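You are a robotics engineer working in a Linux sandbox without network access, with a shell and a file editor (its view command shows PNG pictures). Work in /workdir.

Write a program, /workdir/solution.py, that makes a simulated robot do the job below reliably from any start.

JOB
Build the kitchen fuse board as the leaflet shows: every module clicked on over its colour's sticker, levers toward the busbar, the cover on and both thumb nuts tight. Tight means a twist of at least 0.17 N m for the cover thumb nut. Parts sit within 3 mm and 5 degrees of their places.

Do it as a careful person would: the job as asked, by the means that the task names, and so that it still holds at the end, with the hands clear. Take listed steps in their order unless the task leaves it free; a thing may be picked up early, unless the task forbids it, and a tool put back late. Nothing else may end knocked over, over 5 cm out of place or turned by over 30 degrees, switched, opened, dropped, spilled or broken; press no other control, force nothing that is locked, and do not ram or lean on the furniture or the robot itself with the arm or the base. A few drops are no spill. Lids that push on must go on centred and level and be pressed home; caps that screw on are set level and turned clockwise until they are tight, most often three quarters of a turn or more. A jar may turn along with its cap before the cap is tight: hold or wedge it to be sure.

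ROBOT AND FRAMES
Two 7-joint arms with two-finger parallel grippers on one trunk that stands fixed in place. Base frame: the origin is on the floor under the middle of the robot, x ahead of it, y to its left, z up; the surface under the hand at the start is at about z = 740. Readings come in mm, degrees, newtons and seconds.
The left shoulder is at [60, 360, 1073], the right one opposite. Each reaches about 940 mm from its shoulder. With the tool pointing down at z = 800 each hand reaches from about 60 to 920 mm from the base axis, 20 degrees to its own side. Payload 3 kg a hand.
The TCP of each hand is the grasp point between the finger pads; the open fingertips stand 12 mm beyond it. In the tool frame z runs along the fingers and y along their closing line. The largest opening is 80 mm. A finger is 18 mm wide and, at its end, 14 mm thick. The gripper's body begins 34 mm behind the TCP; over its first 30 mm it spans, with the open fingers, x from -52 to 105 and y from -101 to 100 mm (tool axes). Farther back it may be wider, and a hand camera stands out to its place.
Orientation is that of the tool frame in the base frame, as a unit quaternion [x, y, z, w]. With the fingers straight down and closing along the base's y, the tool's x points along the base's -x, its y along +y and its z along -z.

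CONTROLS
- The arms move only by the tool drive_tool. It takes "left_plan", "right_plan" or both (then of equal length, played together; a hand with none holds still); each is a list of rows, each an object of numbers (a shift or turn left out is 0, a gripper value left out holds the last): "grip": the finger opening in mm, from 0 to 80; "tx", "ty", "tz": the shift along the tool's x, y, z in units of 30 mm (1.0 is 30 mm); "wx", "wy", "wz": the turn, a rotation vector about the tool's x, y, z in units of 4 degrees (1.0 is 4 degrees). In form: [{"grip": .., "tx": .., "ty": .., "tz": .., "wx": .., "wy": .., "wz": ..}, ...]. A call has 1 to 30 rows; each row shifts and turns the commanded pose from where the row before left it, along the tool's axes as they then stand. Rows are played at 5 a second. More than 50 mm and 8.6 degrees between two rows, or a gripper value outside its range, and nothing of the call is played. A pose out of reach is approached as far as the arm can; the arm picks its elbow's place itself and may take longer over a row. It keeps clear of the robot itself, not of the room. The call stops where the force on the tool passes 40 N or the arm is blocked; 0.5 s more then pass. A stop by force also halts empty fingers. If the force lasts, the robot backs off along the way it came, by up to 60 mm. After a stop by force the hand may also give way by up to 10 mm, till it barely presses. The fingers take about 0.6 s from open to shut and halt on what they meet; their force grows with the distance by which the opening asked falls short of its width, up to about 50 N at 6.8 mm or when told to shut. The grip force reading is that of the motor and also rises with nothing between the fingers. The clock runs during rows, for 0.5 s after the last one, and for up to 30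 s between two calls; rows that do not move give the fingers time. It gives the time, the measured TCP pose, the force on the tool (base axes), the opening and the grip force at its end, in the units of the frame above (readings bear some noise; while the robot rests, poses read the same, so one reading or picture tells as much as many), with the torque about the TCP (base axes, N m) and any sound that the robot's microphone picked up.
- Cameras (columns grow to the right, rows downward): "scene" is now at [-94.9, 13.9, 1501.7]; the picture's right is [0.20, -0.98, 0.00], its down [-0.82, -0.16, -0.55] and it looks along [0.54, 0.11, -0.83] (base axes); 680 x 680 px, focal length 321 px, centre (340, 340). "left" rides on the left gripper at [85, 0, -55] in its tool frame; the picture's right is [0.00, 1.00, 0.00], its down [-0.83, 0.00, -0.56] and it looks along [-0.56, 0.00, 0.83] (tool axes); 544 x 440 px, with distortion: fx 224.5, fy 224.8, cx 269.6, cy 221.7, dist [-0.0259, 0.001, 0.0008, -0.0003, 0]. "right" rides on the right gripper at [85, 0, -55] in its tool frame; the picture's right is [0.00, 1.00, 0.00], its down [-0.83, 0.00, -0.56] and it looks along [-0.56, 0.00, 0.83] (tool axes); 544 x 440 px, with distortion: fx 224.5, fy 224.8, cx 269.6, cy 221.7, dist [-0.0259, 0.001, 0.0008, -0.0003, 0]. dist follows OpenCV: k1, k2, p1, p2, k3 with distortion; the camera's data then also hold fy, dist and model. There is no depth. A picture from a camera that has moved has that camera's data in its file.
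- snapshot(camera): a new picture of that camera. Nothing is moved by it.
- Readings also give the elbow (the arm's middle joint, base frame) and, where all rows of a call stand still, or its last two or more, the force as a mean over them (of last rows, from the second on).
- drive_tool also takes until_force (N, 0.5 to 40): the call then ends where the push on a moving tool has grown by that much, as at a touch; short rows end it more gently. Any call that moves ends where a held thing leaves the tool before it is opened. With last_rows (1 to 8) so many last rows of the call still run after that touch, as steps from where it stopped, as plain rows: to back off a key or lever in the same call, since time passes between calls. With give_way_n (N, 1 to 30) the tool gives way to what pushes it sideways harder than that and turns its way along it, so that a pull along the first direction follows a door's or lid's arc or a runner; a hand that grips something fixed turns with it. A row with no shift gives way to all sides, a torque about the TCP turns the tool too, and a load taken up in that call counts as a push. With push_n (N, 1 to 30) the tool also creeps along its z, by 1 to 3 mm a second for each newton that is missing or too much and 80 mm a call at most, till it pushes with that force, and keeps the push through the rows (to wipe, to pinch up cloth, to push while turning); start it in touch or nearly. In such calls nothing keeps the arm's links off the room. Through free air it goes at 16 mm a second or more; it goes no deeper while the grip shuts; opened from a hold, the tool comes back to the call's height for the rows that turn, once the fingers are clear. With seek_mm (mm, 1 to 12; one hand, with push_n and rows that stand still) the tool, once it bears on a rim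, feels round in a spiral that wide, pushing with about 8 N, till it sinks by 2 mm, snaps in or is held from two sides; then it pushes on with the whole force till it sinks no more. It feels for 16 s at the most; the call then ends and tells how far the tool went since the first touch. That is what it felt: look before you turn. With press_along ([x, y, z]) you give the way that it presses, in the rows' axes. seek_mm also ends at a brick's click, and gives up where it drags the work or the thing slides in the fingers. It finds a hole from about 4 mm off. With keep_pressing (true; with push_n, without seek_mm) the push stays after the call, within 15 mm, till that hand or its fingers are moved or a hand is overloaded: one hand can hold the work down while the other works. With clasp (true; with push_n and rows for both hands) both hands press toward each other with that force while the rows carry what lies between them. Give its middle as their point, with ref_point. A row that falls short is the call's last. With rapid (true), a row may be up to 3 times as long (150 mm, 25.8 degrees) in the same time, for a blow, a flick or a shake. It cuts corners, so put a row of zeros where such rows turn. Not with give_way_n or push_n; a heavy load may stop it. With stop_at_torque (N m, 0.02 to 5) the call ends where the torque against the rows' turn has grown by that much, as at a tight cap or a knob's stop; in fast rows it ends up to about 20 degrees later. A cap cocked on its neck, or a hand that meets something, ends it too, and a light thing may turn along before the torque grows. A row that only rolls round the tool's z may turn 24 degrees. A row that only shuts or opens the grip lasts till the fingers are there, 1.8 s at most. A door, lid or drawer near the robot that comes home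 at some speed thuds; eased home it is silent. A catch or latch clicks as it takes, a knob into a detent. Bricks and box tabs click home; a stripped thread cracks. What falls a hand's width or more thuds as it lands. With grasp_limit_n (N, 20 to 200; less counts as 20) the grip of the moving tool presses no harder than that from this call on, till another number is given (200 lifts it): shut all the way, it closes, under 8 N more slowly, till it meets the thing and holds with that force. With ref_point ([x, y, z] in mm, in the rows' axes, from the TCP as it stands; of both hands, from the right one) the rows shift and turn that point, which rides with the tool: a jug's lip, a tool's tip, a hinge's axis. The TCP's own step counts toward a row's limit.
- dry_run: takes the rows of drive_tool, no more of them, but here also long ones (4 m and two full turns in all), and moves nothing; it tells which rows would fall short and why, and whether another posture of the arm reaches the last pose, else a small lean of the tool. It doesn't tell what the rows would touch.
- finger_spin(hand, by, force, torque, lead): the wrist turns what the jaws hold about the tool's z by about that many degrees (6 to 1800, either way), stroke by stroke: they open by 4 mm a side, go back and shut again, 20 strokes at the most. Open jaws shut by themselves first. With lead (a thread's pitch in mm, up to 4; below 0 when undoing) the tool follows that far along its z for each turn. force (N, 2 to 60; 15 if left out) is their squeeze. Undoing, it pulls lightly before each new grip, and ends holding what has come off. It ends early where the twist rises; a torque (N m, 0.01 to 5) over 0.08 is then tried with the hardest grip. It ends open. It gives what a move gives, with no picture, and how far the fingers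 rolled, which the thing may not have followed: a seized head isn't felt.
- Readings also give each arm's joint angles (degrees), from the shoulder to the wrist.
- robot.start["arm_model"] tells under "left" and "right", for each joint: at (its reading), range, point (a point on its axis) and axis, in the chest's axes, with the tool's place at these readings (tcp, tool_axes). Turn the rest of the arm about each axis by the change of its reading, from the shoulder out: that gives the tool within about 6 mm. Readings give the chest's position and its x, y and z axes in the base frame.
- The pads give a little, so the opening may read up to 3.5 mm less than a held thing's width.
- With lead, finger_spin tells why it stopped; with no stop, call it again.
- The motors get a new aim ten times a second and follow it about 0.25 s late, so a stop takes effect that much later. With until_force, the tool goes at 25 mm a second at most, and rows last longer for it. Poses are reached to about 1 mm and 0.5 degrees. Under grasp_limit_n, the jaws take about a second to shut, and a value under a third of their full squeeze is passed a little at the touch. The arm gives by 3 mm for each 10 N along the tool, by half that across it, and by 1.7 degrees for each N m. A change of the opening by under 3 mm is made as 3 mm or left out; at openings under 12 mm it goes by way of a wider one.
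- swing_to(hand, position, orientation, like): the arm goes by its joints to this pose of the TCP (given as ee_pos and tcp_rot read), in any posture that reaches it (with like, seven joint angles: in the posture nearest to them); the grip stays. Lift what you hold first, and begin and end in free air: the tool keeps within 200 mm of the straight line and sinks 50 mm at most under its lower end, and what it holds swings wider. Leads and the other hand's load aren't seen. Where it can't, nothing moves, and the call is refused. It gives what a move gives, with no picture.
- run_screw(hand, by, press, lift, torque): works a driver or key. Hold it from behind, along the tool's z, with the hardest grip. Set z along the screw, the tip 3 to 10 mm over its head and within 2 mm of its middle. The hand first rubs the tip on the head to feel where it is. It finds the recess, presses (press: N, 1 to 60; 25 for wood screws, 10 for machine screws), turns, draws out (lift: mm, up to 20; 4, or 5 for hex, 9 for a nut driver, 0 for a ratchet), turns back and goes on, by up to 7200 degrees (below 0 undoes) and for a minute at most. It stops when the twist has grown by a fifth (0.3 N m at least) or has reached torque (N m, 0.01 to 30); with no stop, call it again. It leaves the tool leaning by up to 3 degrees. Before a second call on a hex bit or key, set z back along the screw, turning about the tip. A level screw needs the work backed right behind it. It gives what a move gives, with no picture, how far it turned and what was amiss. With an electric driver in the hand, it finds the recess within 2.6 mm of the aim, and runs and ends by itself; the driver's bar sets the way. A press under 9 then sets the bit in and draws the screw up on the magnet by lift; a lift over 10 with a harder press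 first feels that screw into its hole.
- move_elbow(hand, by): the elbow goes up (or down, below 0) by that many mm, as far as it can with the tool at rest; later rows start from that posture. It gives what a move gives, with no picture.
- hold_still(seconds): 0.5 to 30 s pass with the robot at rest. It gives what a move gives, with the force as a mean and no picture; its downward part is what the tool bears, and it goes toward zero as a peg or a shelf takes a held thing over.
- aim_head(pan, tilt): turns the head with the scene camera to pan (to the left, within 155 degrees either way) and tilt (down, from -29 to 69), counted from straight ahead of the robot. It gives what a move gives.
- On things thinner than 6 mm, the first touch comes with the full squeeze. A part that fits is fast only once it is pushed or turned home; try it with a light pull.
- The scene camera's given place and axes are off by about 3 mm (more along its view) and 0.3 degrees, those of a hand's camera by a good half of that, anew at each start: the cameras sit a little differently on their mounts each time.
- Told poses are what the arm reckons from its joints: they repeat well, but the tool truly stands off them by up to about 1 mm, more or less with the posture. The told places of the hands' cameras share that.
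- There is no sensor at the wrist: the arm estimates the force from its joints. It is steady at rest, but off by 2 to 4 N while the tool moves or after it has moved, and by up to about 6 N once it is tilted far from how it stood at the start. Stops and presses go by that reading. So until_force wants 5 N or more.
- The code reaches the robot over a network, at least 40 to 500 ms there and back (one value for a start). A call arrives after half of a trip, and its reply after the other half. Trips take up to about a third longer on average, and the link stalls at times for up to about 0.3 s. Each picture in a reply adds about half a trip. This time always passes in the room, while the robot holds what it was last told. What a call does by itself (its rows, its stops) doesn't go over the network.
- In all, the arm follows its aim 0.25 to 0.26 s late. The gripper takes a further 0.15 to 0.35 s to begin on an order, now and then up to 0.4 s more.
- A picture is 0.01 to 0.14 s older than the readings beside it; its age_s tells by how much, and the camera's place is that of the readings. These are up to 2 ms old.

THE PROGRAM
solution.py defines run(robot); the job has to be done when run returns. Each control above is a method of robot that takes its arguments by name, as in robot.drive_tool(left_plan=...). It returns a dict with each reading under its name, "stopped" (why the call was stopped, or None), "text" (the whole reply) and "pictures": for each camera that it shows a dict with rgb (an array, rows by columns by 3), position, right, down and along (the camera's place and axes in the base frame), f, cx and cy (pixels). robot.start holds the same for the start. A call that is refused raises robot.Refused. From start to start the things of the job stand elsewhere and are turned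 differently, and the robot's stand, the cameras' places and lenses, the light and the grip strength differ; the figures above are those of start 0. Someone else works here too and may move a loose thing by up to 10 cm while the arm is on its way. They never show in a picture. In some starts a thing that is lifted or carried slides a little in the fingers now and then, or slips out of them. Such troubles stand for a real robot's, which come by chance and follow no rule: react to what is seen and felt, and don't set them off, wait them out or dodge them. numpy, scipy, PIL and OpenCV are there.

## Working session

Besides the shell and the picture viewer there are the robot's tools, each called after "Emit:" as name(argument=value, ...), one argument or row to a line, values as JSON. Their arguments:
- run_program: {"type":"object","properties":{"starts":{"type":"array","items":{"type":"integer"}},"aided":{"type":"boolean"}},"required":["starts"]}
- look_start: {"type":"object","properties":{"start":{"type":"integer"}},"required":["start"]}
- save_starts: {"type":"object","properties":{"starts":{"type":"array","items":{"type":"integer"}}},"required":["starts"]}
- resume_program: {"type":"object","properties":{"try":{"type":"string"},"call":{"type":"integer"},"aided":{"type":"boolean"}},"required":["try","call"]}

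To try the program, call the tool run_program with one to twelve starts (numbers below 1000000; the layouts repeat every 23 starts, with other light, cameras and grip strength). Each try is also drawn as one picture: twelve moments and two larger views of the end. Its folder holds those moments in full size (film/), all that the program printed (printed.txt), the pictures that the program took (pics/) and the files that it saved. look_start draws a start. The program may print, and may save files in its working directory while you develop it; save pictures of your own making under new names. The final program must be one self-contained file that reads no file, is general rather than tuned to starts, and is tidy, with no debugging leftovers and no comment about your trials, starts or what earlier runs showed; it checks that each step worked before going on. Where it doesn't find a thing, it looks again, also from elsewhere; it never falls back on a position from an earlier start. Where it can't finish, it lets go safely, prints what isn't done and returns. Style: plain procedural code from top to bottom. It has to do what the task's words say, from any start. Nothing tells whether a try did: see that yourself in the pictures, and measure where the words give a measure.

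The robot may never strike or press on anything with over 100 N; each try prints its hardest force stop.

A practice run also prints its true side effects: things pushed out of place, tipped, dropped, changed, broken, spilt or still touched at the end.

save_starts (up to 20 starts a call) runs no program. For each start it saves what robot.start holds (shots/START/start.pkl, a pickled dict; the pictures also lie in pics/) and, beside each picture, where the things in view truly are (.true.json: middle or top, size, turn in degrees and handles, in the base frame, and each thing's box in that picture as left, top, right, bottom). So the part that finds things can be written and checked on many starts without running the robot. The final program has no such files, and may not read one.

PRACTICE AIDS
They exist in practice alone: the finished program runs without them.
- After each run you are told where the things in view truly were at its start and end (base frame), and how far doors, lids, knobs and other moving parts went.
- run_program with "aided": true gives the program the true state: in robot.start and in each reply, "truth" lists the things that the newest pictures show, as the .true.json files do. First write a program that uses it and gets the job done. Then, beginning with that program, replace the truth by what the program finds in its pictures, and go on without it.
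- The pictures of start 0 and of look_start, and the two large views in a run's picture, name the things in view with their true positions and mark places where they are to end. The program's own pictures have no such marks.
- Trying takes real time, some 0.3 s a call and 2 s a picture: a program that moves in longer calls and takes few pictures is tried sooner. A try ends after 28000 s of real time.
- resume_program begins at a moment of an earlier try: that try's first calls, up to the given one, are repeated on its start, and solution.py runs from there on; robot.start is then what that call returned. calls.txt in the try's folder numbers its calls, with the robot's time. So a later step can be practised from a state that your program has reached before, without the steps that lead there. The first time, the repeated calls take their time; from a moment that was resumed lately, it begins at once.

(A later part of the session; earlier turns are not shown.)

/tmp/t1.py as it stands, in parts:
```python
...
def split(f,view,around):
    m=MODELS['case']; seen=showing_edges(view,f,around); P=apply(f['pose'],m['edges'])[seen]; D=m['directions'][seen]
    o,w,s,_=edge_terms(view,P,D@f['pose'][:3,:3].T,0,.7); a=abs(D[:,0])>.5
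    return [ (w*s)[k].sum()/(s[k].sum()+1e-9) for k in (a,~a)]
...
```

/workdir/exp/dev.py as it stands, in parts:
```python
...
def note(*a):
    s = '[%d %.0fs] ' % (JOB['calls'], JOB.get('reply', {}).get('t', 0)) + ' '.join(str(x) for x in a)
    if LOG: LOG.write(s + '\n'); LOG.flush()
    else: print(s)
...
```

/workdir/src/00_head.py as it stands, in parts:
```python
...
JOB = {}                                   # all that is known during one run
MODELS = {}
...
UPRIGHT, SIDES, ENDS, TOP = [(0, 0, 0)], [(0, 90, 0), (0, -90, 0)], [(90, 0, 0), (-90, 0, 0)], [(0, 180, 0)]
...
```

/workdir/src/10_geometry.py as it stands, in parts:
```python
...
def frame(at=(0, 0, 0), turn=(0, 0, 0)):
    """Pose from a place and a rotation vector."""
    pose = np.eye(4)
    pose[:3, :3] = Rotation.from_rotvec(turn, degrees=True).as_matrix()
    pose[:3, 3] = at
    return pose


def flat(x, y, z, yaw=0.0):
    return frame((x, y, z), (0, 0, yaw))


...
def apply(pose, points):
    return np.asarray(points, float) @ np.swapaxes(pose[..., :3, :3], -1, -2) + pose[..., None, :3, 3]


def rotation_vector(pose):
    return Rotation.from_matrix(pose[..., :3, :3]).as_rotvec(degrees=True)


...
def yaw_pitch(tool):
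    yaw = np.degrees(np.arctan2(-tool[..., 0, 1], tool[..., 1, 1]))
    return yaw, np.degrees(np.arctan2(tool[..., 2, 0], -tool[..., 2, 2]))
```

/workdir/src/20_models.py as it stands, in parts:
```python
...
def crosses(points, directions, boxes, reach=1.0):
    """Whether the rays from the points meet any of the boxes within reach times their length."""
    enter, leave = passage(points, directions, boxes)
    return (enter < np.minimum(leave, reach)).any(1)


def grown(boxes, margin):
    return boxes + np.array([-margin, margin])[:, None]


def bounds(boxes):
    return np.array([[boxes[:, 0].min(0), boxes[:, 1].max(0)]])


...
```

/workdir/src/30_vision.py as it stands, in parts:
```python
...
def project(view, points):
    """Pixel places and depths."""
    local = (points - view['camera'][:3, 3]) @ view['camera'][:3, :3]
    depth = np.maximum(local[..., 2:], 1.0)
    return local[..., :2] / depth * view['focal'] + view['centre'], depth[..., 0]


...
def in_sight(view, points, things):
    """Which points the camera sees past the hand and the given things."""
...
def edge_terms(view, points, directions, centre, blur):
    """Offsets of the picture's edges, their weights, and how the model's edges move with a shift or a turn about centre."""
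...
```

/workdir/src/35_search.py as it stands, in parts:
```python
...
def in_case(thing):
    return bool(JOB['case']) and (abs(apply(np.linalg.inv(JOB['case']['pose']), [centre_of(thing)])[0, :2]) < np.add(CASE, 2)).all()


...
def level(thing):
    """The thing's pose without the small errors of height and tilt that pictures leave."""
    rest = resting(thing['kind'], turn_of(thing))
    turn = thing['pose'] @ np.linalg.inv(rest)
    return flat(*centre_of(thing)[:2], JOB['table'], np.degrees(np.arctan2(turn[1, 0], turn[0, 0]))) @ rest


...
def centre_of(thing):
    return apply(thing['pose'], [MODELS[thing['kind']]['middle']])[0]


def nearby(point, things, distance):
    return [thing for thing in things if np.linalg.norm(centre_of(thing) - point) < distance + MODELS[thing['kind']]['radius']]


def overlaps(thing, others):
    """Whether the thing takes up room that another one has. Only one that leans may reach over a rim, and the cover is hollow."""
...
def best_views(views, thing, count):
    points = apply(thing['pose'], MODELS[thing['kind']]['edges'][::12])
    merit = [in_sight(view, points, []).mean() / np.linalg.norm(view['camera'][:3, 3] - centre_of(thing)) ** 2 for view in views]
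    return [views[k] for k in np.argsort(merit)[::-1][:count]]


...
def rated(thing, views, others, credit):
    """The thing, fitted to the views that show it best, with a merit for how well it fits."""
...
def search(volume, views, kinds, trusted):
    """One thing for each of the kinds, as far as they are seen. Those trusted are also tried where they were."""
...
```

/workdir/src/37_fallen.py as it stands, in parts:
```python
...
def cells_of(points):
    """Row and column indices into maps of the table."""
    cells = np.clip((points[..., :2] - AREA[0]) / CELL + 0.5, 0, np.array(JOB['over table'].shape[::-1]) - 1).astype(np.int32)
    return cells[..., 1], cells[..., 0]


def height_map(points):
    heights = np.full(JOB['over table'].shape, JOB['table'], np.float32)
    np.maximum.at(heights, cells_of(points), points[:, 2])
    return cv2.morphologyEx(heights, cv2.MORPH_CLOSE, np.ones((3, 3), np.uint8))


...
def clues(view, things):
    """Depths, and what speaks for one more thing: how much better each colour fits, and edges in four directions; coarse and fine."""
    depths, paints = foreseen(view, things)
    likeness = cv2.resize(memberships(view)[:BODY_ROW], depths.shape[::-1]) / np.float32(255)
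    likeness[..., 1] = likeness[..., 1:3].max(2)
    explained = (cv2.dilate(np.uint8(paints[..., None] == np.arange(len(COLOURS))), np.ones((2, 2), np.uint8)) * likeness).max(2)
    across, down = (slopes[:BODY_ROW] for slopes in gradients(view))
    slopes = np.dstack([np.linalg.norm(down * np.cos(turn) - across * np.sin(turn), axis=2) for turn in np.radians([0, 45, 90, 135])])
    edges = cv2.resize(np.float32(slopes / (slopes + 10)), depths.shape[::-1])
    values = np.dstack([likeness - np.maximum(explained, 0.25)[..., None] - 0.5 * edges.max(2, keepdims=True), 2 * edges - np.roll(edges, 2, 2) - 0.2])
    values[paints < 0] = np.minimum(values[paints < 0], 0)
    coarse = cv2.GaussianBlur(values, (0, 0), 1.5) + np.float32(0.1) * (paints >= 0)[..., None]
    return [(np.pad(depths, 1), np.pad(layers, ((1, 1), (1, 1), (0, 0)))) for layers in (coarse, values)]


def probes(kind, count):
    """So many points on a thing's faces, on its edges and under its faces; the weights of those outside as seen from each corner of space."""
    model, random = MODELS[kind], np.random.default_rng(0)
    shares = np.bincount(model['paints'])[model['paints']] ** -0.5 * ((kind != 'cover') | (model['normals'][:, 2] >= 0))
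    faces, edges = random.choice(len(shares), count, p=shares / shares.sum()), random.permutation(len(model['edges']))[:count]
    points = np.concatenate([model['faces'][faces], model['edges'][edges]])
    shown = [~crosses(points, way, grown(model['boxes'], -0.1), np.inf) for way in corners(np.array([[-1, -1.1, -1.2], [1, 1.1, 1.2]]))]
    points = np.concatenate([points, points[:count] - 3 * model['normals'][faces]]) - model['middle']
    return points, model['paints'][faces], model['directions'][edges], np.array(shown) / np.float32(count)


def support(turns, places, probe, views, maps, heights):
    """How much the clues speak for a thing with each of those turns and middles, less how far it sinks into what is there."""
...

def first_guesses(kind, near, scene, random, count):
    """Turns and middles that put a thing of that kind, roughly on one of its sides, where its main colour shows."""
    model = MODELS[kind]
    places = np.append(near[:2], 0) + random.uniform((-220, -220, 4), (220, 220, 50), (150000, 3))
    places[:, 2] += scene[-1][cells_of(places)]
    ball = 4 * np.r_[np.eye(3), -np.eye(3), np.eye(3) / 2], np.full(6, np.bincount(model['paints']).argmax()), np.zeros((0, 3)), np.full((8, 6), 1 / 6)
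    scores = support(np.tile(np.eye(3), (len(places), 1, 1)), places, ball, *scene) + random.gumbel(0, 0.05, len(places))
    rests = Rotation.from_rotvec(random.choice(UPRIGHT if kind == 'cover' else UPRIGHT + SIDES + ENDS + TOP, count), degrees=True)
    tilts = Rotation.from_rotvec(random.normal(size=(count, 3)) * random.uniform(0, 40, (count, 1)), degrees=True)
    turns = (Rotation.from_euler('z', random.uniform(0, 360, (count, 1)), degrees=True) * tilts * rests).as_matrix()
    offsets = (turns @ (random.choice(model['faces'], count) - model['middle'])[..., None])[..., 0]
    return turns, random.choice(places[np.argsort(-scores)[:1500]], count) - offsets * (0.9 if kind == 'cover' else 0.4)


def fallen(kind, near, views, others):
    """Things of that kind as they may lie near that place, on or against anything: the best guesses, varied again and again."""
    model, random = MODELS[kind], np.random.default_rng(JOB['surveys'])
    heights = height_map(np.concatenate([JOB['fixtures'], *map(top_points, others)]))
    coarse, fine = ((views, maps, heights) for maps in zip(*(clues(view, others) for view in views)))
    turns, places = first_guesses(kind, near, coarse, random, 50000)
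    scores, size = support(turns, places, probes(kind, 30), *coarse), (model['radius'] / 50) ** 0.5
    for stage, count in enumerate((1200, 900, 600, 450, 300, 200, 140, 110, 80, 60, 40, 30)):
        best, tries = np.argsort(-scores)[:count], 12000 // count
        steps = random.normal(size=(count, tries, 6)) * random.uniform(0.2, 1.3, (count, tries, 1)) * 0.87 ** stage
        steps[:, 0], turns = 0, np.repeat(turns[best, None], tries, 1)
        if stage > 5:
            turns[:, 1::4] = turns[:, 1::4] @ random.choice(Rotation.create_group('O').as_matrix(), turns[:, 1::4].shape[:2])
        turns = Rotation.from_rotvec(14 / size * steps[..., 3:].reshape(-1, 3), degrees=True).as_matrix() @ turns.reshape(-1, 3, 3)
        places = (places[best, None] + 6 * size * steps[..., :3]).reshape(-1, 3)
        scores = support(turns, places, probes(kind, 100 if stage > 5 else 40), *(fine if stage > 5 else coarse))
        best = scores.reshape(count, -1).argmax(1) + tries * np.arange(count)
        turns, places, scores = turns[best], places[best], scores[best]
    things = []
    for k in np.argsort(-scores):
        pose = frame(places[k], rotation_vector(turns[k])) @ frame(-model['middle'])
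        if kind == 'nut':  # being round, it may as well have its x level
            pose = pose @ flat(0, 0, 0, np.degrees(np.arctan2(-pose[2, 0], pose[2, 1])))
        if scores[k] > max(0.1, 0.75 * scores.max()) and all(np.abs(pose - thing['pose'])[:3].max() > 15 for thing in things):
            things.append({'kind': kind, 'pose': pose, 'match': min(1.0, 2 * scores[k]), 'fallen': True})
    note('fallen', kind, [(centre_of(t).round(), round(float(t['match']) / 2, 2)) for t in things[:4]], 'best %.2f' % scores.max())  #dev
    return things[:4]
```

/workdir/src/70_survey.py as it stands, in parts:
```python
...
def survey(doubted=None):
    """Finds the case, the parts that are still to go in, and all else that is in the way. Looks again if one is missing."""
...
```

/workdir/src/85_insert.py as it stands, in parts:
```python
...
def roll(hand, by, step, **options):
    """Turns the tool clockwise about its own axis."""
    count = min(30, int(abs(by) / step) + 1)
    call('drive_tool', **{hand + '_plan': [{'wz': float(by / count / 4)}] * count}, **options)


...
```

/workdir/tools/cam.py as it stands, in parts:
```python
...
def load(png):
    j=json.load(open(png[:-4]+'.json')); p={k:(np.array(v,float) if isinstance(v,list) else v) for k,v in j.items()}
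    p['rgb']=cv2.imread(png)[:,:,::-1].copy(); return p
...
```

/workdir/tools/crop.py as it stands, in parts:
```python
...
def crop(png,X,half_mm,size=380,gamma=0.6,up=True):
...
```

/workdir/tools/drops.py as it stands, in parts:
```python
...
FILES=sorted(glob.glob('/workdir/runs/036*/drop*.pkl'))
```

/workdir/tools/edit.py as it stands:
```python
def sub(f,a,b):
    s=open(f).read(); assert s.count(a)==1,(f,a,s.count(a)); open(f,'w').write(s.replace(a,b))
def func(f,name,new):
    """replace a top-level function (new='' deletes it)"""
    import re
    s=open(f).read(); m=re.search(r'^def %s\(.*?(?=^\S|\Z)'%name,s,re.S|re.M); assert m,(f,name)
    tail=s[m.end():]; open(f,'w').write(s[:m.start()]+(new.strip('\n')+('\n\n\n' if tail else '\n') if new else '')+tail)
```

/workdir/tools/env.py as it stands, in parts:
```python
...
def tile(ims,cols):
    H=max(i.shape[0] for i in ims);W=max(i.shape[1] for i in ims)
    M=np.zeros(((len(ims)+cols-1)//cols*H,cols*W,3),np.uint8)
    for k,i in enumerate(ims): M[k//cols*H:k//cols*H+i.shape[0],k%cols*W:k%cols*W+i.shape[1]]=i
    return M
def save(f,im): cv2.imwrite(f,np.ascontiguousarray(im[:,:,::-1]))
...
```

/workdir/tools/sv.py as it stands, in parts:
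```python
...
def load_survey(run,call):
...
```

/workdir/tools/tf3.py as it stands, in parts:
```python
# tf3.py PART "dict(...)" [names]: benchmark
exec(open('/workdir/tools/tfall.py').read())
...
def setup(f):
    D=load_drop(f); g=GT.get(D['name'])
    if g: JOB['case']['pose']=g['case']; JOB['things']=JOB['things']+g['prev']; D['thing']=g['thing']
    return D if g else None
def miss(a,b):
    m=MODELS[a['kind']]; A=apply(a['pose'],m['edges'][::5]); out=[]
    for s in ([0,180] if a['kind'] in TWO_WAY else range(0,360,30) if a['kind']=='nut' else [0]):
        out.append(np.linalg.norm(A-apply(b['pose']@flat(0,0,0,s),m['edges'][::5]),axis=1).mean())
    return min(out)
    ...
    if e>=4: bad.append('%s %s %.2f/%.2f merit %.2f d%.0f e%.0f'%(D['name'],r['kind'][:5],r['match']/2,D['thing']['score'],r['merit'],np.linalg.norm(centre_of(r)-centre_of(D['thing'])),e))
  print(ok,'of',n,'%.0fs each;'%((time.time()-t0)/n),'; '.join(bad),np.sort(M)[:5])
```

```bash
cd /workdir && export OMP_NUM_THREADS=1; cat > tools/mkbench.py <<'EOF'
# gathers surveys with close views, labelled by the pose at which the thing was later gripped
import sys,re; exec(open('/workdir/tools/sv.py').read())
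out=[]
for run in sorted(glob.glob('runs/03[578]_*')+glob.glob('runs/04*_*')):
    if not glob.glob(run+'/survey[0-9]*.pkl'): continue
    fits=[]
    with open(run+'/fits.pkl','rb') as f:
        while True:
            try: r=pickle.load(f)
            except EOFError: break
            if r['tag']=='seen': fits.append(r)
    pend=[]; dropped=False
    for l in open(run+'/log.txt'):
        m=re.match(r'\[(\d+) ',l)
        if not m: continue
        c=int(m[1])
        if 'put back' in l or 'DROP' in l or 'GAVE UP' in l: pend=[]; dropped='put back 0' in l or 'DROP' in l
        if '] fallen' in l and dropped: pend.append((c,re.search(r'fallen (.*?) \[',l)[1]))
        g=re.search(r'gripped (\S+) of (\S+)',l)
        if g and pend and -3.5<float(g[1])-float(g[2])<2:
            r=[r for r in fits if r['call']<=c][-1]
            if r['kind']==pend[0][1]:
                for cc,k in pend[:3]:
                    if os.path.exists(run+'/survey%04d.pkl'%cc): out.append((run[5:],cc,k,r['pose']))
            pend=[]; dropped=False
S=load_survey('040_start82',1152); T=JOB['case']['pose']@flat(117.3,1.7,3.5,0)
out+=[('040_start82',c,'end stop',T) for c in (1152,1225)]
keep=[]
for run,c,k,p in out:
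    S=load_survey(run,c); d=S['before'].get('doubted'); t={'kind':k,'pose':p}
    if len(S['views'])<=16 or not d: continue
    left=S['before'].get('left last')
    keep.append((run,c,k,p)); print(run[1:3],run[-2:],c,k[:6],'IN' if in_case(t) else '', 'z%.0f'%(centre_of(t)[2]-740),'d%.0f'%np.linalg.norm((centre_of(t)-centre_of(left or d))[:2]),end=' | ')
pickle.dump(keep,open('view/bench.pkl','wb')); print(len(keep))
EOF
python tools/mkbench.py; cat > /tmp/d.py <<'EOF'
exec(open('/workdir/tools/tf3.py').read())
for f in FILES:
    D=setup(f)
    if D: t=D['thing']; print(D['name'],t['kind'][:6],'IN' if in_case(t) else '','z%.0f'%(centre_of(t)[2]-740),'d%.0f'%np.linalg.norm((centre_of(t)-centre_of(D['lost']))[:2]),end=' | ')
EOF
python /tmp/d.py
```

```text
37 26 569 earth   z6 d54 | 37 26 811 yellow  z18 d87 | 37 26 874 yellow  z18 d87 | 38 36 103 gromme  z11 d309 | 38 36 562 busbar  z4 d12 | 38 36 634 busbar  z8 d48 | 38 36 795 neutra  z6 d79 | 38 36 1291 red mo IN z30 d98 | 38 36 1364 red mo IN z35 d5 | 38 36 2096 orange  z9 d125 | 38 36 2361 white   z22 d24 | 38 36 2603 cover  z15 d126 | 38 36 2675 cover  z15 d126 | 38 37 100 gromme  z11 d133 | 38 37 444 busbar IN z25 d33 | 38 37 684 earth   z7 d43 | 38 37 908 yellow  z17 d9 | 38 37 1532 nut  z10 d80 | 38 38 208 gromme  z5 d41 | 38 38 394 busbar IN z18 d1 | 38 38 533 neutra  z7 d15 | 38 38 884 earth   z8 d6 | 38 38 982 earth   z16 d46 | 38 38 1306 blue m  z9 d337 | 38 38 2198 nut  z10 d259 | 38 39 503 red mo IN z39 d40 | 38 39 1180 end st  z18 d1 | 38 39 1321 cover  z64 d34 | 38 39 1350 cover  z64 d34 | 38 40 990 pink m  z9 d39 | 38 40 1259 end st  z4 d49 | 38 41 359 neutra  z16 d188 | 38 41 779 purple  z60 d117 | 38 41 977 orange  z9 d124 | 38 41 1160 green   z59 d119 | 38 41 1442 white   z9 d104 | 38 41 1577 end st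  z19 d21 | 38 41 1727 cover IN z53 d38 | 38 42 755 red mo  z17 d106 | 38 42 1950 pink m  z15 d58 | 38 42 3236 white   z8 d40 | 38 42 4350 cover  z54 d35 | 38 42 4379 cover  z54 d35 | 38 42 4450 cover  z54 d35 | 38 43 825 white   z9 d4 | 38 43 986 end st  z19 d151 | 38 43 1351 cover  z15 d12 | 38 43 1500 nut  z10 d13 | 38 43 1670 nut  z10 d10 | 38 44 268 gromme  z11 d3 | 38 44 393 busbar  z3 d8 | 38 44 889 purple  z38 d43 | 38 44 1467 cover  z14 d3 | 38 45 248 busbar  z14 d5 | 38 45 459 earth   z8 d2 | 38 45 599 red mo  z18 d114 | 38 45 1292 cover  z16 d6 | 38 45 1416 nut  z11 d371 | 38 46 291 gromme  z15 d471 | 38 46 2925 green   z41 d144 | 38 47 1120 white   z9 d158 | 38 47 1338 cover IN z53 d13 | 40 72 1120 nut  z10 d12 | 40 81 396 neutra  z16 d49 | 40 81 966 white   z34 d41 | 40 82 331 neutra  z7 d76 | 40 83 327 neutra  z7 d2 | 40 82 1152 end st IN z22 d19 | 40 82 1225 end st IN z22 d19 | 69
24_0072 gromme IN z12 d48 | 24_0117 gromme IN z14 d29 | 24_0183 gromme IN z15 d90 | 24_0481 neutra IN z27 d47 | 25_0278 busbar IN z17 d41 | 25_0463 neutra  z7 d171 | 25_0525 earth   z26 d81 | 25_0615 red mo  z17 d102 | 25_0839 yellow  z51 d59 | 26_0480 neutra IN z18 d24 | 26_0569 earth   z7 d28 | 26_0738 red mo IN z42 d37 | 26_0828 yellow  z37 d1 | 27_0542 dark m IN z110 d56 | 27_0589 purple IN z65 d83 | 27_0633 blue m  z66 d91 | 27_0674 orange IN z46 d6 | 27_0717 pink m  z37 d143 | 28_0661 orange  z40 d241 | 28_0704 pink m  z40 d68 | 28_0746 green   z9 d231 | 28_0808 white  IN z29 d46 | 28_0850 end st  z5 d74 | 29_0859 green   z38 d155 | 29_0931 white   z27 d76 | 29_0976 end st IN z24 d10 | 29_1019 end st  z33 d177 | 29_1090 cover  z41 d34 | 30_1078 cover IN z54 d85 | 31_1168 nut IN z68 d16 | 31_1211 nut  z11 d27 | 32_0634 neutra IN z14 d29 | 32_0726 earth  IN z17 d81 | 32_0769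 red mo IN z55 d96 | 32_0813 yellow  z43 d141 | 33_0713 purple IN z40 d100 | 33_0758 blue m IN z52 d22 | 33_0802 orange IN z57 d82 | 33_0846 pink m IN z82 d84 | 33_0890 green   z37 d74 | 34_0860 green  IN z57 d42 | 34_0901 white  IN z34 d45 | 34_0942 end st  z5 d122 | 34_1047 cover  z30 d84 | 35_1152 end st IN z32 d35 | 35_1193 end st  z4 d224 | 35_1258 cover  z53 d40 | 
```

```bash
cd /workdir && export OMP_NUM_THREADS=1; mkdir -p exp2; cat > tools/fb.py <<'EOF'
# fb.py PART SEED SET "dict(...)" : fallen benchmark with the variant in exp2/fallen.py
import sys; ARGS=sys.argv[1:]; sys.argv=['x']
exec(open('/workdir/tools/tf3.py').read())
_s=open('/workdir/tools/sv.py').read().split('\n'); exec('\n'.join(l for l in _s if not l.startswith('exec(')))
X=eval(ARGS[3]) if len(ARGS)>3 else {}
exec(open(X.get('src','/workdir/exp2/fallen.py')).read()); note=lambda *a:0
def cases():
    for f in FILES:
        yield f.split('start')[1].replace('/drop','_')[:-4],('A',f)
    for run,c,k,p in pickle.load(open('view/bench.pkl','rb')): yield run[1:3]+run[-2:]+'_%d'%c,('B',run,c,k,p)
def load(c):
    if c[0]=='A':
        D=setup(c[1])
        return D and (D['lost']['kind'],centre_of(D['lost']),D['views'],D['views'],JOB['things'],D['thing'])
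    _,run,call,k,p=c; S=load_survey(run,call); d=S['before']['doubted']; t={'kind':k,'pose':p}
    same=[x for x in S['things'] if x['kind']==k]; drop=min(same,key=lambda x:np.linalg.norm(centre_of(x)-centre_of(t))) if same else None
    JOB['things']=[x for x in S['things'] if x is not drop]
    return k,centre_of(S['before'].get('left last',d)),S['views'][16:],S['views'],JOB['things'],t
NEAR='24_0072 24_0117 24_0183 24_0481 25_0278 26_0480 26_0738 27_0542 27_0589 27_0674 28_0808 29_0976 30_1078 31_1168 32_0634 32_0726 32_0769 33_0713 33_0758 33_0802 33_0846 34_0860 34_0901 35_1152 3836_1291 3836_1364 3837_444 3838_394 3839_503 3841_1727 3847_1338 3841_779 3841_1160 3844_889 4082_1152 4082_1225'.split()
C=[c for c in cases() if (c[0] in NEAR if ARGS[2]=='in' else c[0] not in NEAR if ARGS[2]=='out' else any(a in c[0] for a in ARGS[2].split(',')))]
ok=n=0; t0=time.time(); bad=[]; gaps=[]
for i,(name,c) in enumerate(C):
    if ARGS[0]!='x' and i%2!=int(ARGS[0]): continue
    L=load(c)
    if not L: continue
    kind,near,close,views,others,true=L
    for seed in eval(ARGS[1]+','):
        JOB['surveys']=seed; n+=1
        R=[r for r in (rated(r,views,others,1.15) for r in fallen(kind,near,close,others)) if not overlaps(r,others)]
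        if not R: bad.append(name+' none'); continue
        r=max(R,key=lambda r:r['merit']); e=miss(r,true); ok+=e<4
        wrong=[x['merit'] for x in R if np.linalg.norm(centre_of(x)-centre_of(true))>25]
        if e<4: gaps.append((round(float(r['merit']),2),round(float(max(wrong,default=0)),2)))
        else: bad.append('%s %s s%.2f m%.2f d%.0f e%.0f'%(name,kind[:5],r['match']/2,r['merit'],np.linalg.norm(centre_of(r)-centre_of(true)),e))
print(X,ok,'of',n,'%.0fs each;'%((time.time()-t0)/n),'; '.join(bad),sorted(gaps,key=lambda g:g[0]-g[1])[:4])
EOF
cp src/37_fallen.py exp2/fallen.py
(for p in 0 1; do python tools/fb.py $p 1 in "dict(src='src_bak7/37_fallen.py')" > /tmp/o$p.txt 2>&1 & done; wait; cat /tmp/o0.txt /tmp/o1.txt)
```

```text
{'src': 'src_bak7/37_fallen.py'} 16 of 18 15s each; 24_0072 gromm s0.40 m0.45 d5 e5; 4082_1152 end s s0.18 m0.16 d87 e91 [(0.27, 0.0), (0.34, 0.0), (0.39, 0.0), (0.41, 0.0)]
{'src': 'src_bak7/37_fallen.py'} 14 of 18 16s each; 29_0976 end s s0.17 m0.13 d63 e63; 33_0713 purpl s0.15 m0.18 d3 e6; 35_1152 end s s0.17 m0.11 d35 e41; 4082_1225 end s s0.14 m0.15 d7 e31 [(0.31, 0.0), (0.35, 0.0), (0.37, 0.0), (0.38, 0.0)]
```

```bash
cd /workdir && export OMP_NUM_THREADS=1; cat > /tmp/ed5.py <<'EOF'
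exec(open('tools/edit.py').read())
f='exp2/fallen.py'
sub(f,'''    values = np.dstack([likeness - np.maximum(explained, 0.25)[..., None] - 0.5 * edges.max(2, keepdims=True), 2 * edges - np.roll(edges, 2, 2) - 0.2])
''','''    values = np.dstack([likeness - np.maximum(explained, 0.25)[..., None] - 0.5 * edges.max(2, keepdims=True), 2 * edges - np.roll(edges, 2, 2) - 0.2])
    if X.get('known'):
        known = np.zeros((*depths.shape, 4), np.float32)
        for thing in things:
            model = MODELS[thing['kind']]
            points = apply(thing['pose'], (model['edges'] + np.linspace(-1.6, 1.6, 5)[:, None, None] * model['directions']).reshape(-1, 3))
            pixels, depth = project(view, points)
            along = project(view, points + np.tile(model['directions'], (5, 1)) @ thing['pose'][:3, :3].T)[0] - pixels
            column, row = np.int32(np.clip(pixels / 2 + 0.25, 0, np.array(depths.shape[::-1]) - 1)).T
            seen = depth < cv2.dilate(depths, np.ones((2, 2), np.uint8))[row, column] + 3
            known[row[seen], column[seen], np.int32(np.arctan2(along[seen, 1], along[seen, 0]) * 4 / np.pi + 4.5) % 4] = 1
        known = np.clip(cv2.GaussianBlur(known, (0, 0), 0.7) * 3, 0, 1)
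        values[..., -4:] -= X['known'] * known * np.maximum(values[..., -4:], 0)
''')
sub(f,'''        best = scores.reshape(count, -1).argmax(1)''','''        scores = scores - prior(places)
        best = scores.reshape(count, -1).argmax(1)''')
sub(f,'''    for stage, count in enumerate(''','''    prior = lambda places: X.get('prior', 0) / 100 * np.linalg.norm(places[:, :2] - near[:2], axis=1) + X.get('low', 0) / 100 * (places[:, 2] - JOB['table'])
    scores = scores - prior(places)
    for stage, count in enumerate(''')
sub(f,"scores[k] > max(0.1, 0.75 * scores.max())","scores[k] > max(X.get('min', 0.1), X.get('thr', 0.75) * scores.max())")
sub(f,"'match': min(1.0, 2 * scores[k])","'match': min(1.0, 2 * (scores[k] + prior(places[k:k + 1])[0]))")
sub(f,"return things[:4]","return things[:X.get('n', 4)]")
sub(f,"+ random.gumbel(0, 0.05, len(places))","+ random.gumbel(0, 0.05, len(places)) - X.get('prior0', 0) / 100 * np.linalg.norm(places[:, :2] - near[:2], axis=1)")
EOF
python /tmp/ed5.py; cat > tools/fb2.sh <<'EOF'
#!/bin/bash
# fb2.sh SEEDS SET variant... : two variants at a time
cd /workdir; export OMP_NUM_THREADS=1; s=$1; set=$2; shift 2
printf '%s\n' "$@" | xargs -d '\n' -P2 -I{} python tools/fb.py x $s $set "{}" 2>&1 | cut -c1-${W:-520}
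EOF
chmod +x tools/fb2.sh; tools/fb2.sh 1,2 29_0976,35_1152,4082,33_0713 "dict()" "dict(known=1,min=0.03)" "dict(prior=.04,prior0=.1,low=.1,min=0)" "dict(known=1,prior=.04,prior0=.1,low=.1,min=0,n=8,thr=.5)"
```

```text
{} 5 of 12 16s each; 29_0976 end s s0.18 m0.14 d60 e62; 29_0976 end s s0.18 m0.12 d61 e62; 35_1152 end s s0.19 m0.11 d35 e41; 35_1152 end s s0.19 m0.12 d176 e177; 4082_1152 end s s0.18 m0.14 d177 e179; 4082_1225 end s s0.14 m0.12 d27 e36; 4082_1225 end s s0.16 m0.14 d27 e36 [(0.32, 0.13), (0.23, 0.0), (0.23, 0.0), (0.32, 0.0)]
{'known': 1, 'min': 0.03} 5 of 12 17s each; 29_0976 end s s0.06 m0.07 d63 e65; 29_0976 end s s0.07 m0.07 d61 e69; 35_1152 end s s0.10 m0.10 d108 e114; 4082_1152 end s s0.08 m0.10 d19 e36; 4082_1152 end s s0.09 m0.09 d21 e36; 4082_1225 end s s0.07 m0.07 d21 e26; 4082_1225 end s s0.07 m0.06 d20 e26 [(0.13, 0.0), (0.23, 0.0), (0.24, 0.0), (0.32, 0.0)]
{'prior': 0.04, 'prior0': 0.1, 'low': 0.1, 'min': 0} 8 of 12 18s each; 29_0976 end s s0.19 m0.16 d61 e62; 29_0976 end s s0.15 m0.12 d66 e73; 4082_1152 end s s0.18 m0.17 d10 e32; 4082_1152 end s s0.19 m0.22 d8 e8 [(0.13, 0.11), (0.16, 0.11), (0.21, 0.14), (0.23, 0.14)]
{'known': 1, 'prior': 0.04, 'prior0': 0.1, 'low': 0.1, 'min': 0, 'n': 8, 'thr': 0.5} 6 of 12 19s each; 29_0976 end s s0.08 m0.06 d63 e70; 29_0976 end s s0.08 m0.06 d62 e69; 35_1152 end s s0.06 m0.05 d4 e11; 4082_1152 end s s0.08 m0.10 d13 e33; 4082_1152 end s s0.07 m0.11 d8 e33; 4082_1225 end s s0.09 m0.10 d11 e11 [(0.13, 0.0), (0.19, 0.0), (0.23, 0.0), (0.24, 0.0)]
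```

```bash
cd /workdir && export OMP_NUM_THREADS=1; cat > /tmp/t3.py <<'EOF'
import sys; sys.argv=['x','x','1','zzz']
src=open('/workdir/tools/fb.py').read().split('C=[c for')[0]; exec(src)
ims=[]
for name,c in cases():
    if name not in ('29_0976','35_1152','4082_1152'): continue
    kind,near,close,views,others,true=load(c)
    r=rated(dict(true,match=.35,fallen=True),views,others,1.15); print(name,apply(np.linalg.inv(JOB['case']['pose']),[centre_of(r)])[0],r['pose'][2,:3],'merit %.2f col %.2f sharp %.2f'%(r['merit'],r['colour'],r['sharpness']))
    heights = height_map(np.concatenate([JOB['fixtures'], *map(top_points, others)]))
    coarse, fine = ((close, maps, heights) for maps in zip(*(clues(view, others) for view in close)))
    a=(r['pose'][None,:3,:3],centre_of(r)[None],probes(kind,100))
    print('  support coarse',support(*a,*coarse),'fine',support(*a,*fine),'no sink',support(*a,fine[0],fine[1],heights*0),[round(float(support(*a,[v],[m],heights*0)[0]),2) for v,m in zip(*fine[:2])])
    P_=apply(r['pose'],MODELS[kind]['edges'])
    for v in sorted(close,key=lambda v:-in_sight(v,P_,others).mean())[:4]:
        im,P=crop(v,centre_of(r),270,130)
        for q in P(P_[in_sight(v,P_,others+[r])])[::3]: cv2.circle(im,(int(q[0]),int(q[1])),1,(255,0,0),-1)
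        ims.append(im)
save('view/a.png',tile(ims,4))
EOF
python /tmp/t3.py
```

```text
29_0976 [-113.86   -0.4    24.04] [ 0.31 -0.01  0.95] merit 0.15 col 0.56 sharp 0.40
  support coarse [0.11] fine [0.12] no sink [0.12] [0.1, 0.09, 0.1, 0.17, 0.28, 0.16, 0.02, 0.03]
35_1152 [-117.63  -34.17   32.  ] [-0.22 -0.95 -0.2 ] merit 0.15 col 0.58 sharp 0.38
  support coarse [0.14] fine [0.18] no sink [0.18] [0.2, 0.14, 0.2, 0.19, 0.27, 0.15, 0.12, 0.15]
4082_1152 [117.45   2.03  22.75] [ 0.06 -0.    1.  ] merit 0.32 col 0.87 sharp 0.54
  support coarse [0.07] fine [0.12] no sink [0.19] [0.28, 0.13, 0.35, 0.04, 0.1, 0.15, 0.32, 0.18]
```

View /workdir/view/a.png

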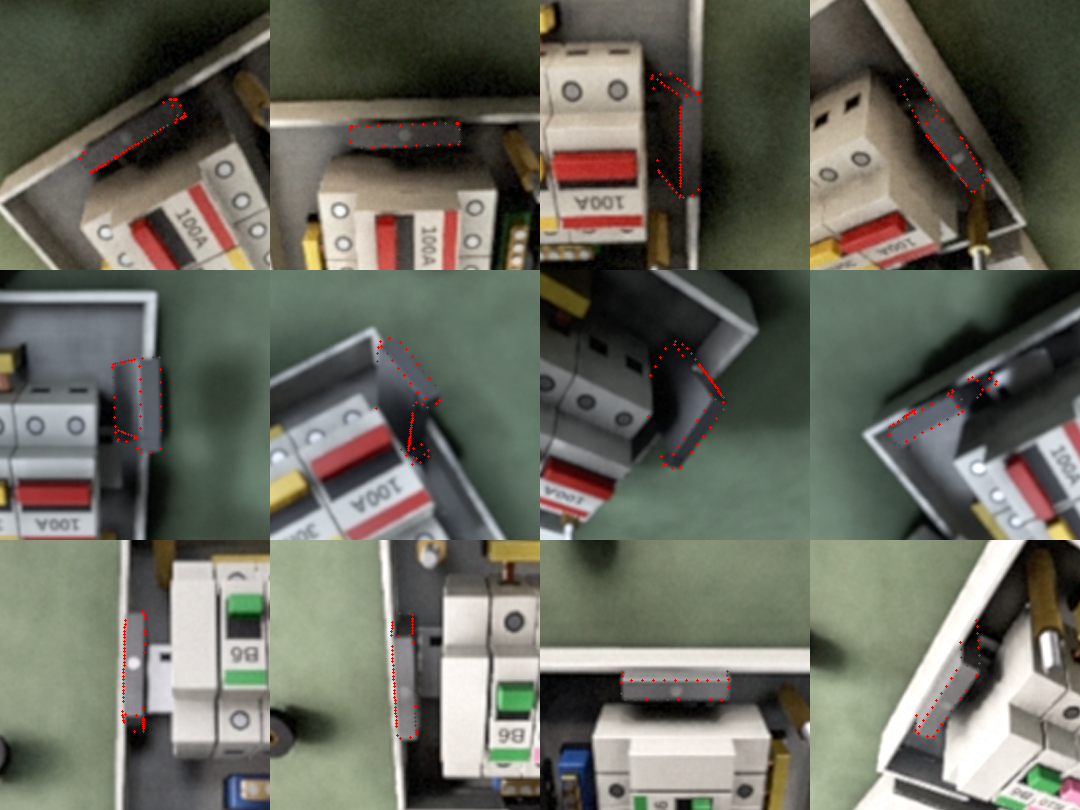

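```bash
cd /workdir && export OMP_NUM_THREADS=1; cat > /tmp/t4.py <<'EOF'
import sys; A=sys.argv[1]; sys.argv=['x','x','1','zzz',"dict(prior=.04,prior0=.1,low=.1,min=0,n=8,thr=.4)"]
src=open('/workdir/tools/fb.py').read().split('C=[c for')[0]; exec(src)
def through(thing, views, others):
    found, sought = 0, 0
    for view in views:
        for other in others:
            model = MODELS[other['kind']]
            points = apply(other['pose'], model['edges'])
            local = apply(np.linalg.inv(thing['pose']), np.r_[points, [view['camera'][:3, 3]]])
            hidden = np.flatnonzero(crosses(local[:-1], local[-1] - local[:-1], grown(MODELS[thing['kind']]['boxes'], -1.5)))
            hidden = hidden[in_sight(view, points[hidden], others)] if len(hidden) else hidden
            if len(hidden):
                _, weights, shares, _ = edge_terms(view, points[hidden], model['directions'][hidden] @ other['pose'][:3, :3].T, 0, 0.7)
                found, sought = found + weights @ shares, sought + shares.sum()
    return found / (sought + 1e-9), sought
names={'0':('29_0976','35_1152','24_0117','28_0808','31_1168','34_0901','3838_394'),'1':('4082_1152','4082_1225','33_0713','24_0072','32_0726','26_0738','3836_1291')}[A]
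for name,c in cases():
    if name not in names: continue
    kind,near,close,views,others,true=load(c); JOB['surveys']=1
    R=[dict(true,match=.3,fallen=True)]+fallen(kind,near,close,others); print(name,kind)
    for i,r in enumerate(R[:7]):
        r=rated(r,views,others,1.15)
        if i and miss(r,true)<4: continue
        print('   ','TRUE' if not i else 'e%3.0f'%miss(r,true),apply(np.linalg.inv(JOB['case']['pose']),[centre_of(r)])[0].round().astype(int),'s%.2f m%.2f col %.2f sharp %.2f'%(r['match']/2,r['merit'],r['colour'],r['sharpness']),'through %.2f n%d'%through(r,best_views(views,r,5),nearby(centre_of(r),others,120)),'OVER' if overlaps(r,others) else '')
EOF
python /tmp/t4.py 0 > /tmp/o0.txt 2>&1 & python /tmp/t4.py 1 > /tmp/o1.txt 2>&1; wait; cat /tmp/o0.txt /tmp/o1.txt
```

```text
24_0117 grommet
    TRUE [ 8 43 14] s0.15 m0.31 col 0.89 sharp 0.54 through 0.11 n74 
28_0808 white module
    TRUE [87 26 29] s0.15 m0.40 col 0.97 sharp 0.66 through 0.05 n697 
29_0976 end stop
    TRUE [-114    0   24] s0.15 m0.14 col 0.56 sharp 0.40 through 0.15 n80 
    e 62 [-96 -59  22] s0.19 m0.16 col 0.83 sharp 0.27 through 0.26 n14 
    e 68 [-96 -58  33] s0.18 m0.14 col 0.77 sharp 0.26 through 0.37 n68 
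    e 72 [-96 -63  25] s0.16 m0.13 col 0.81 sharp 0.25 through 0.49 n29 
31_1168 nut
    TRUE [-99  41  68] s0.15 m0.25 col 0.57 sharp 0.69 through 0.00 n7 
34_0901 white module
    TRUE [109  42  34] s0.15 m0.36 col 0.98 sharp 0.59 through 0.05 n583 
35_1152 end stop
    TRUE [-118  -34   32] s0.15 m0.14 col 0.58 sharp 0.38 through 0.09 n64 
    e 41 [-95 -60  39] s0.19 m0.11 col 0.74 sharp 0.20 through 0.31 n93 
    e 36 [-118  -44   44] s0.15 m0.07 col 0.62 sharp 0.17 through 0.31 n158 
    e 54 [-84 -66  32] s0.15 m0.05 col 0.58 sharp 0.13 through 0.39 n82 
    e 41 [-100  -59   43] s0.15 m0.08 col 0.74 sharp 0.18 through 0.30 n103 
    e 22 [-119  -52   36] s0.14 m0.07 col 0.67 sharp 0.18 through 0.14 n66 
3838_394 busbar
    TRUE [ 10 -49  18] s0.15 m0.22 col 0.68 sharp 0.51 through 0.16 n202 
24_0072 grommet
    TRUE [-20  40  15] s0.15 m0.28 col 0.83 sharp 0.54 through 0.15 n35 
    e 21 [-20  40  17] s0.40 m0.46 col 0.84 sharp 0.53 through 0.15 n41 
    e  5 [-20  40  17] s0.40 m0.45 col 0.82 sharp 0.54 through 0.16 n41 
26_0738 red module
    TRUE [-106  -35   42] s0.15 m0.34 col 0.92 sharp 0.59 through 0.08 n786 
32_0726 earth bar
    TRUE [57 57 17] s0.15 m0.22 col 0.67 sharp 0.51 through 0.10 n694 
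33_0713 purple module
    TRUE [-112  -46   40] s0.15 m0.27 col 0.86 sharp 0.50 through 0.14 n269 
3836_1291 red module
    TRUE [34  5 29] s0.15 m0.34 col 0.87 sharp 0.61 through 0.05 n993 
4082_1152 end stop
    TRUE [117   2  23] s0.15 m0.29 col 0.87 sharp 0.54 through 0.21 n89 
    e 52 [110  52  19] s0.21 m0.10 col 0.38 sharp 0.37 through 0.68 n31 
    e 37 [111  20  32] s0.18 m0.12 col 0.66 sharp 0.27 through 0.45 n69 
    e 32 [117   4  32] s0.18 m0.17 col 0.80 sharp 0.31 through 0.20 n99 
    e 22 [109  17  30] s0.16 m0.12 col 0.67 sharp 0.28 through 0.48 n71 
    e 31 [117   4  27] s0.16 m0.15 col 0.82 sharp 0.28 through 0.22 n79 
4082_1225 end stop
    TRUE [117   2  24] s0.15 m0.25 col 0.84 sharp 0.47 through 0.12 n95 
    e 67 [97 60 27] s0.16 m0.10 col 0.49 sharp 0.30 through 0.32 n85 
    e 36 [113   3  48] s0.16 m0.14 col 0.78 sharp 0.27 through 0.18 n135 
    e 61 [97 58 25] s0.15 m0.09 col 0.49 sharp 0.30 through 0.37 n86 
    e 98 [ 57 -71  20] s0.15 m0.13 col 0.73 sharp 0.28 through 0.25 n28 
    e 31 [117   2  29] s0.13 m0.15 col 0.82 sharp 0.31 through 0.15 n103 
```

```bash
cd /workdir && export OMP_NUM_THREADS=1; cp src/37_fallen.py exp2/fallen.py; cat > /tmp/ed6.py <<'EOF'
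exec(open('tools/edit.py').read())
f='exp2/fallen.py'
sub(f,"""    points = np.concatenate([points, points[:count] - 3 * model['normals'][faces]]) - model['middle']
    return points,""","""    inside = np.clip(points[:count] - 3 * model['normals'][faces], *grown(bounds(model['boxes']), -3)[0])
    return np.concatenate([points, inside]) - model['middle'],""")
func(f,'first_guesses','''
def first_guesses(thing, scene, random, count):
    """Turns and middles that put the thing near its last place, roughly on one of its sides, where its main colour shows."""
    model, near = MODELS[thing['kind']], centre_of(thing)
    places = np.append(near[:2], 0) + random.uniform((-220, -220, 4), (220, 220, 50), (150000, 3))
    places[:, 2] += scene[-1][cells_of(places)]
    ball = 4 * np.r_[np.eye(3), -np.eye(3), np.eye(3) / 2], np.full(6, np.bincount(model['paints']).argmax()), np.zeros((0, 3)), np.full((8, 6), 1 / 6)
    scores = support(np.tile(np.eye(3), (len(places), 1, 1)), places, ball, *scene) + random.gumbel(0, 0.05, len(places)) - X.get('p0', 2.5) * unlikely(places, near)
    rests = Rotation.from_rotvec(random.choice(UPRIGHT if thing['kind'] == 'cover' else UPRIGHT + SIDES + ENDS + TOP, count), degrees=True)
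    tilts = Rotation.from_rotvec(random.normal(size=(count, 3)) * random.uniform(0, 40, (count, 1)), degrees=True)
    yaws = yaw_pitch(level(thing))[0] + random.uniform(0, 360, (count, 1)) * (random.random((count, 1)) > X.get('al', 0.4))
    turns = (Rotation.from_euler('z', yaws, degrees=True) * tilts * rests).as_matrix()
    offsets = (turns @ (random.choice(model['faces'], count) - model['middle'])[..., None])[..., 0]
    return turns, random.choice(places[np.argsort(-scores)[:1500]], count) - offsets * (0.9 if thing['kind'] == 'cover' else 0.4)


def unlikely(places, near):
    """What speaks against a fallen thing's being at those places: it seldom gets far or stays high up."""
    return X.get('prior', 0.04) / 100 * np.linalg.norm(places[:, :2] - near[:2], axis=1) + X.get('low', 0.1) / 100 * (places[:, 2] - JOB['table'])


def fittest(scores, places, count):
    """So many of the best guesses, and not all of them from one place."""
    cells = np.int32(places[:, :2] / 25) @ (1, 100)
    order = np.lexsort((-scores, cells))
    rivals = np.arange(len(order)) - np.searchsorted(cells[order], cells[order])
    return order[np.argsort(X.get('niche', 0.3) * rivals / count - scores[order])[:count]]
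''')
func(f,'fallen','''
def fallen(thing, views, others):
    """The thing as it may lie after a fall, on or against anything: the best guesses, varied again and again."""
    kind, near, random = thing['kind'], centre_of(thing), np.random.default_rng(JOB['surveys'])
    model, heights = MODELS[kind], height_map(np.concatenate([JOB['fixtures'], *map(top_points, others)]))
    coarse, fine = ((views, maps, heights) for maps in zip(*(clues(view, others) for view in views)))
    turns, places = first_guesses(thing, coarse, random, 50000)
    scores, size = support(turns, places, probes(kind, 30), *coarse), (model['radius'] / 50) ** 0.5
    for stage, count in enumerate((1200, 900, 600, 450, 300, 200, 140, 110, 80, 60, 40, 30)):
        best, tries = fittest(scores - unlikely(places, near), places, count), 12000 // count
        steps = random.normal(size=(count, tries, 6)) * random.uniform(0.2, 1.3, (count, tries, 1)) * 0.87 ** stage
        steps[:, 0], turns = 0, np.repeat(turns[best, None], tries, 1)
        if stage > 5:
            turns[:, 1::4] = turns[:, 1::4] @ random.choice(Rotation.create_group('O').as_matrix(), turns[:, 1::4].shape[:2])
        turns = Rotation.from_rotvec(14 / size * steps[..., 3:].reshape(-1, 3), degrees=True).as_matrix() @ turns.reshape(-1, 3, 3)
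        places = (places[best, None] + 6 * size * steps[..., :3]).reshape(-1, 3)
        scores = support(turns, places, probes(kind, 100 if stage > 5 else 40), *(fine if stage > 5 else coarse))
        best = (scores - unlikely(places, near)).reshape(count, -1).argmax(1) + tries * np.arange(count)
        turns, places, scores = turns[best], places[best], scores[best]
    things = []
    for k in np.argsort(unlikely(places, near) - scores):
        pose = frame(places[k], rotation_vector(turns[k])) @ frame(-model['middle'])
        if kind == 'nut':  # being round, it may as well have its x level
            pose = pose @ flat(0, 0, 0, np.degrees(np.arctan2(-pose[2, 0], pose[2, 1])))
        if scores[k] > max(0.05, scores.max() - 0.12) and all(np.abs(pose - other['pose'])[:3].max() > 15 for other in things):
            things.append({'kind': kind, 'pose': pose, 'match': np.clip(2 * scores[k], 0.3, 1), 'fallen': True})
    note('fallen', kind, [(centre_of(t).round(), round(float(t['match']) / 2, 2)) for t in things[:4]], 'best %.2f' % scores.max())  #dev
    return things[:X.get('n', 12)]


def seen_through(thing, views, others):
    """How clearly the views show edges of the others that the thing would have to hide (0 to 1)."""
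    found, sought = 0, 20
    for view, other in ((view, other) for view in views for other in others):
        points, model = apply(other['pose'], MODELS[other['kind']]['edges']), MODELS[other['kind']]
        local = apply(np.linalg.inv(thing['pose']), np.r_[points, [view['camera'][:3, 3]]])
        hidden = np.flatnonzero(crosses(local[:-1], local[-1] - local[:-1], grown(MODELS[thing['kind']]['boxes'], -1.5)))
        hidden = hidden[in_sight(view, points[hidden], others)]
        if len(hidden):
            _, weights, shares, _ = edge_terms(view, points[hidden], model['directions'][hidden] @ other['pose'][:3, :3].T, 0, 0.7)
            found, sought = found + weights @ shares, sought + shares.sum()
    return found / sought


plain_rated = rated
def rated(thing, views, others, credit):
    r = plain_rated(thing, views, others, credit)
    t = seen_through(r, best_views(views, r, 5), nearby(centre_of(r), others, 120))
    return dict(r, merit=r['merit'] * max(0, 1 - max(0, t - 0.1) / max(r['sharpness'], 0.01)))
''')
sub('tools/fb.py',"D['lost']['kind'],centre_of(D['lost']),","D['lost']['kind'],D['lost'],")
sub('tools/fb.py',"return k,centre_of(S['before'].get('left last',d)),","return k,dict(S['before'].get('left last',d),kind=k),")
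sub('tools/fb.py',"fallen(kind,near,close,others)","fallen(near,close,others)")
EOF
python /tmp/ed6.py; tools/fb2.sh 1,2 29_0976,35_1152,4082,33_0713 "dict()" "dict(niche=0)" "dict(niche=1)" "dict(al=0)"
```

```text
{'niche': 0} 5 of 12 16s each; 29_0976 end s s0.19 m0.15 d61 e62; 29_0976 end s s0.19 m0.15 d61 e62; 35_1152 end s s0.18 m0.07 d32 e38; 4082_1152 end s s0.17 m0.14 d8 e8; 4082_1152 end s s0.19 m0.18 d6 e31; 4082_1225 end s s0.15 m0.19 d4 e5; 4082_1225 end s s0.15 m0.19 d4 e4 [(0.16, 0.02), (0.23, 0.0), (0.25, 0.0), (0.34, 0.0)]
{} 6 of 12 17s each; 29_0976 end s s0.18 m0.11 d61 e62; 29_0976 end s s0.18 m0.14 d61 e62; 4082_1152 end s s0.17 m0.15 d6 e7; 4082_1152 end s s0.18 m0.15 d5 e31; 4082_1225 end s s0.15 m0.18 d4 e5; 4082_1225 end s s0.15 m0.20 d4 e5 [(0.16, 0.07), (0.16, 0.05), (0.23, 0.0), (0.23, 0.0)]
{'niche': 1} 6 of 12 18s each; 29_0976 end s s0.16 m0.08 d52 e52; 29_0976 end s s0.15 m0.09 d7 e31; 4082_1152 end s s0.18 m0.10 d7 e31; 4082_1152 end s s0.15 m0.07 d73 e80; 4082_1225 end s s0.15 m0.19 d4 e4; 4082_1225 end s s0.15 m0.14 d6 e31 [(0.16, 0.07), (0.16, 0.05), (0.23, 0.0), (0.24, 0.0)]
{'al': 0} 4 of 12 18s each; 29_0976 end s s0.19 m0.15 d61 e62; 29_0976 end s s0.15 m0.07 d10 e32; 33_0713 purpl s0.19 m0.21 d2 e50; 35_1152 end s s0.19 m0.07 d32 e39; 4082_1152 end s s0.18 m0.15 d8 e8; 4082_1152 end s s0.19 m0.15 d6 e31; 4082_1225 end s s0.15 m0.19 d4 e5; 4082_1225 end s s0.15 m0.10 d5 e31 [(0.16, 0.07), (0.21, 0.0), (0.23, 0.0), (0.23, 0.0)]
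```

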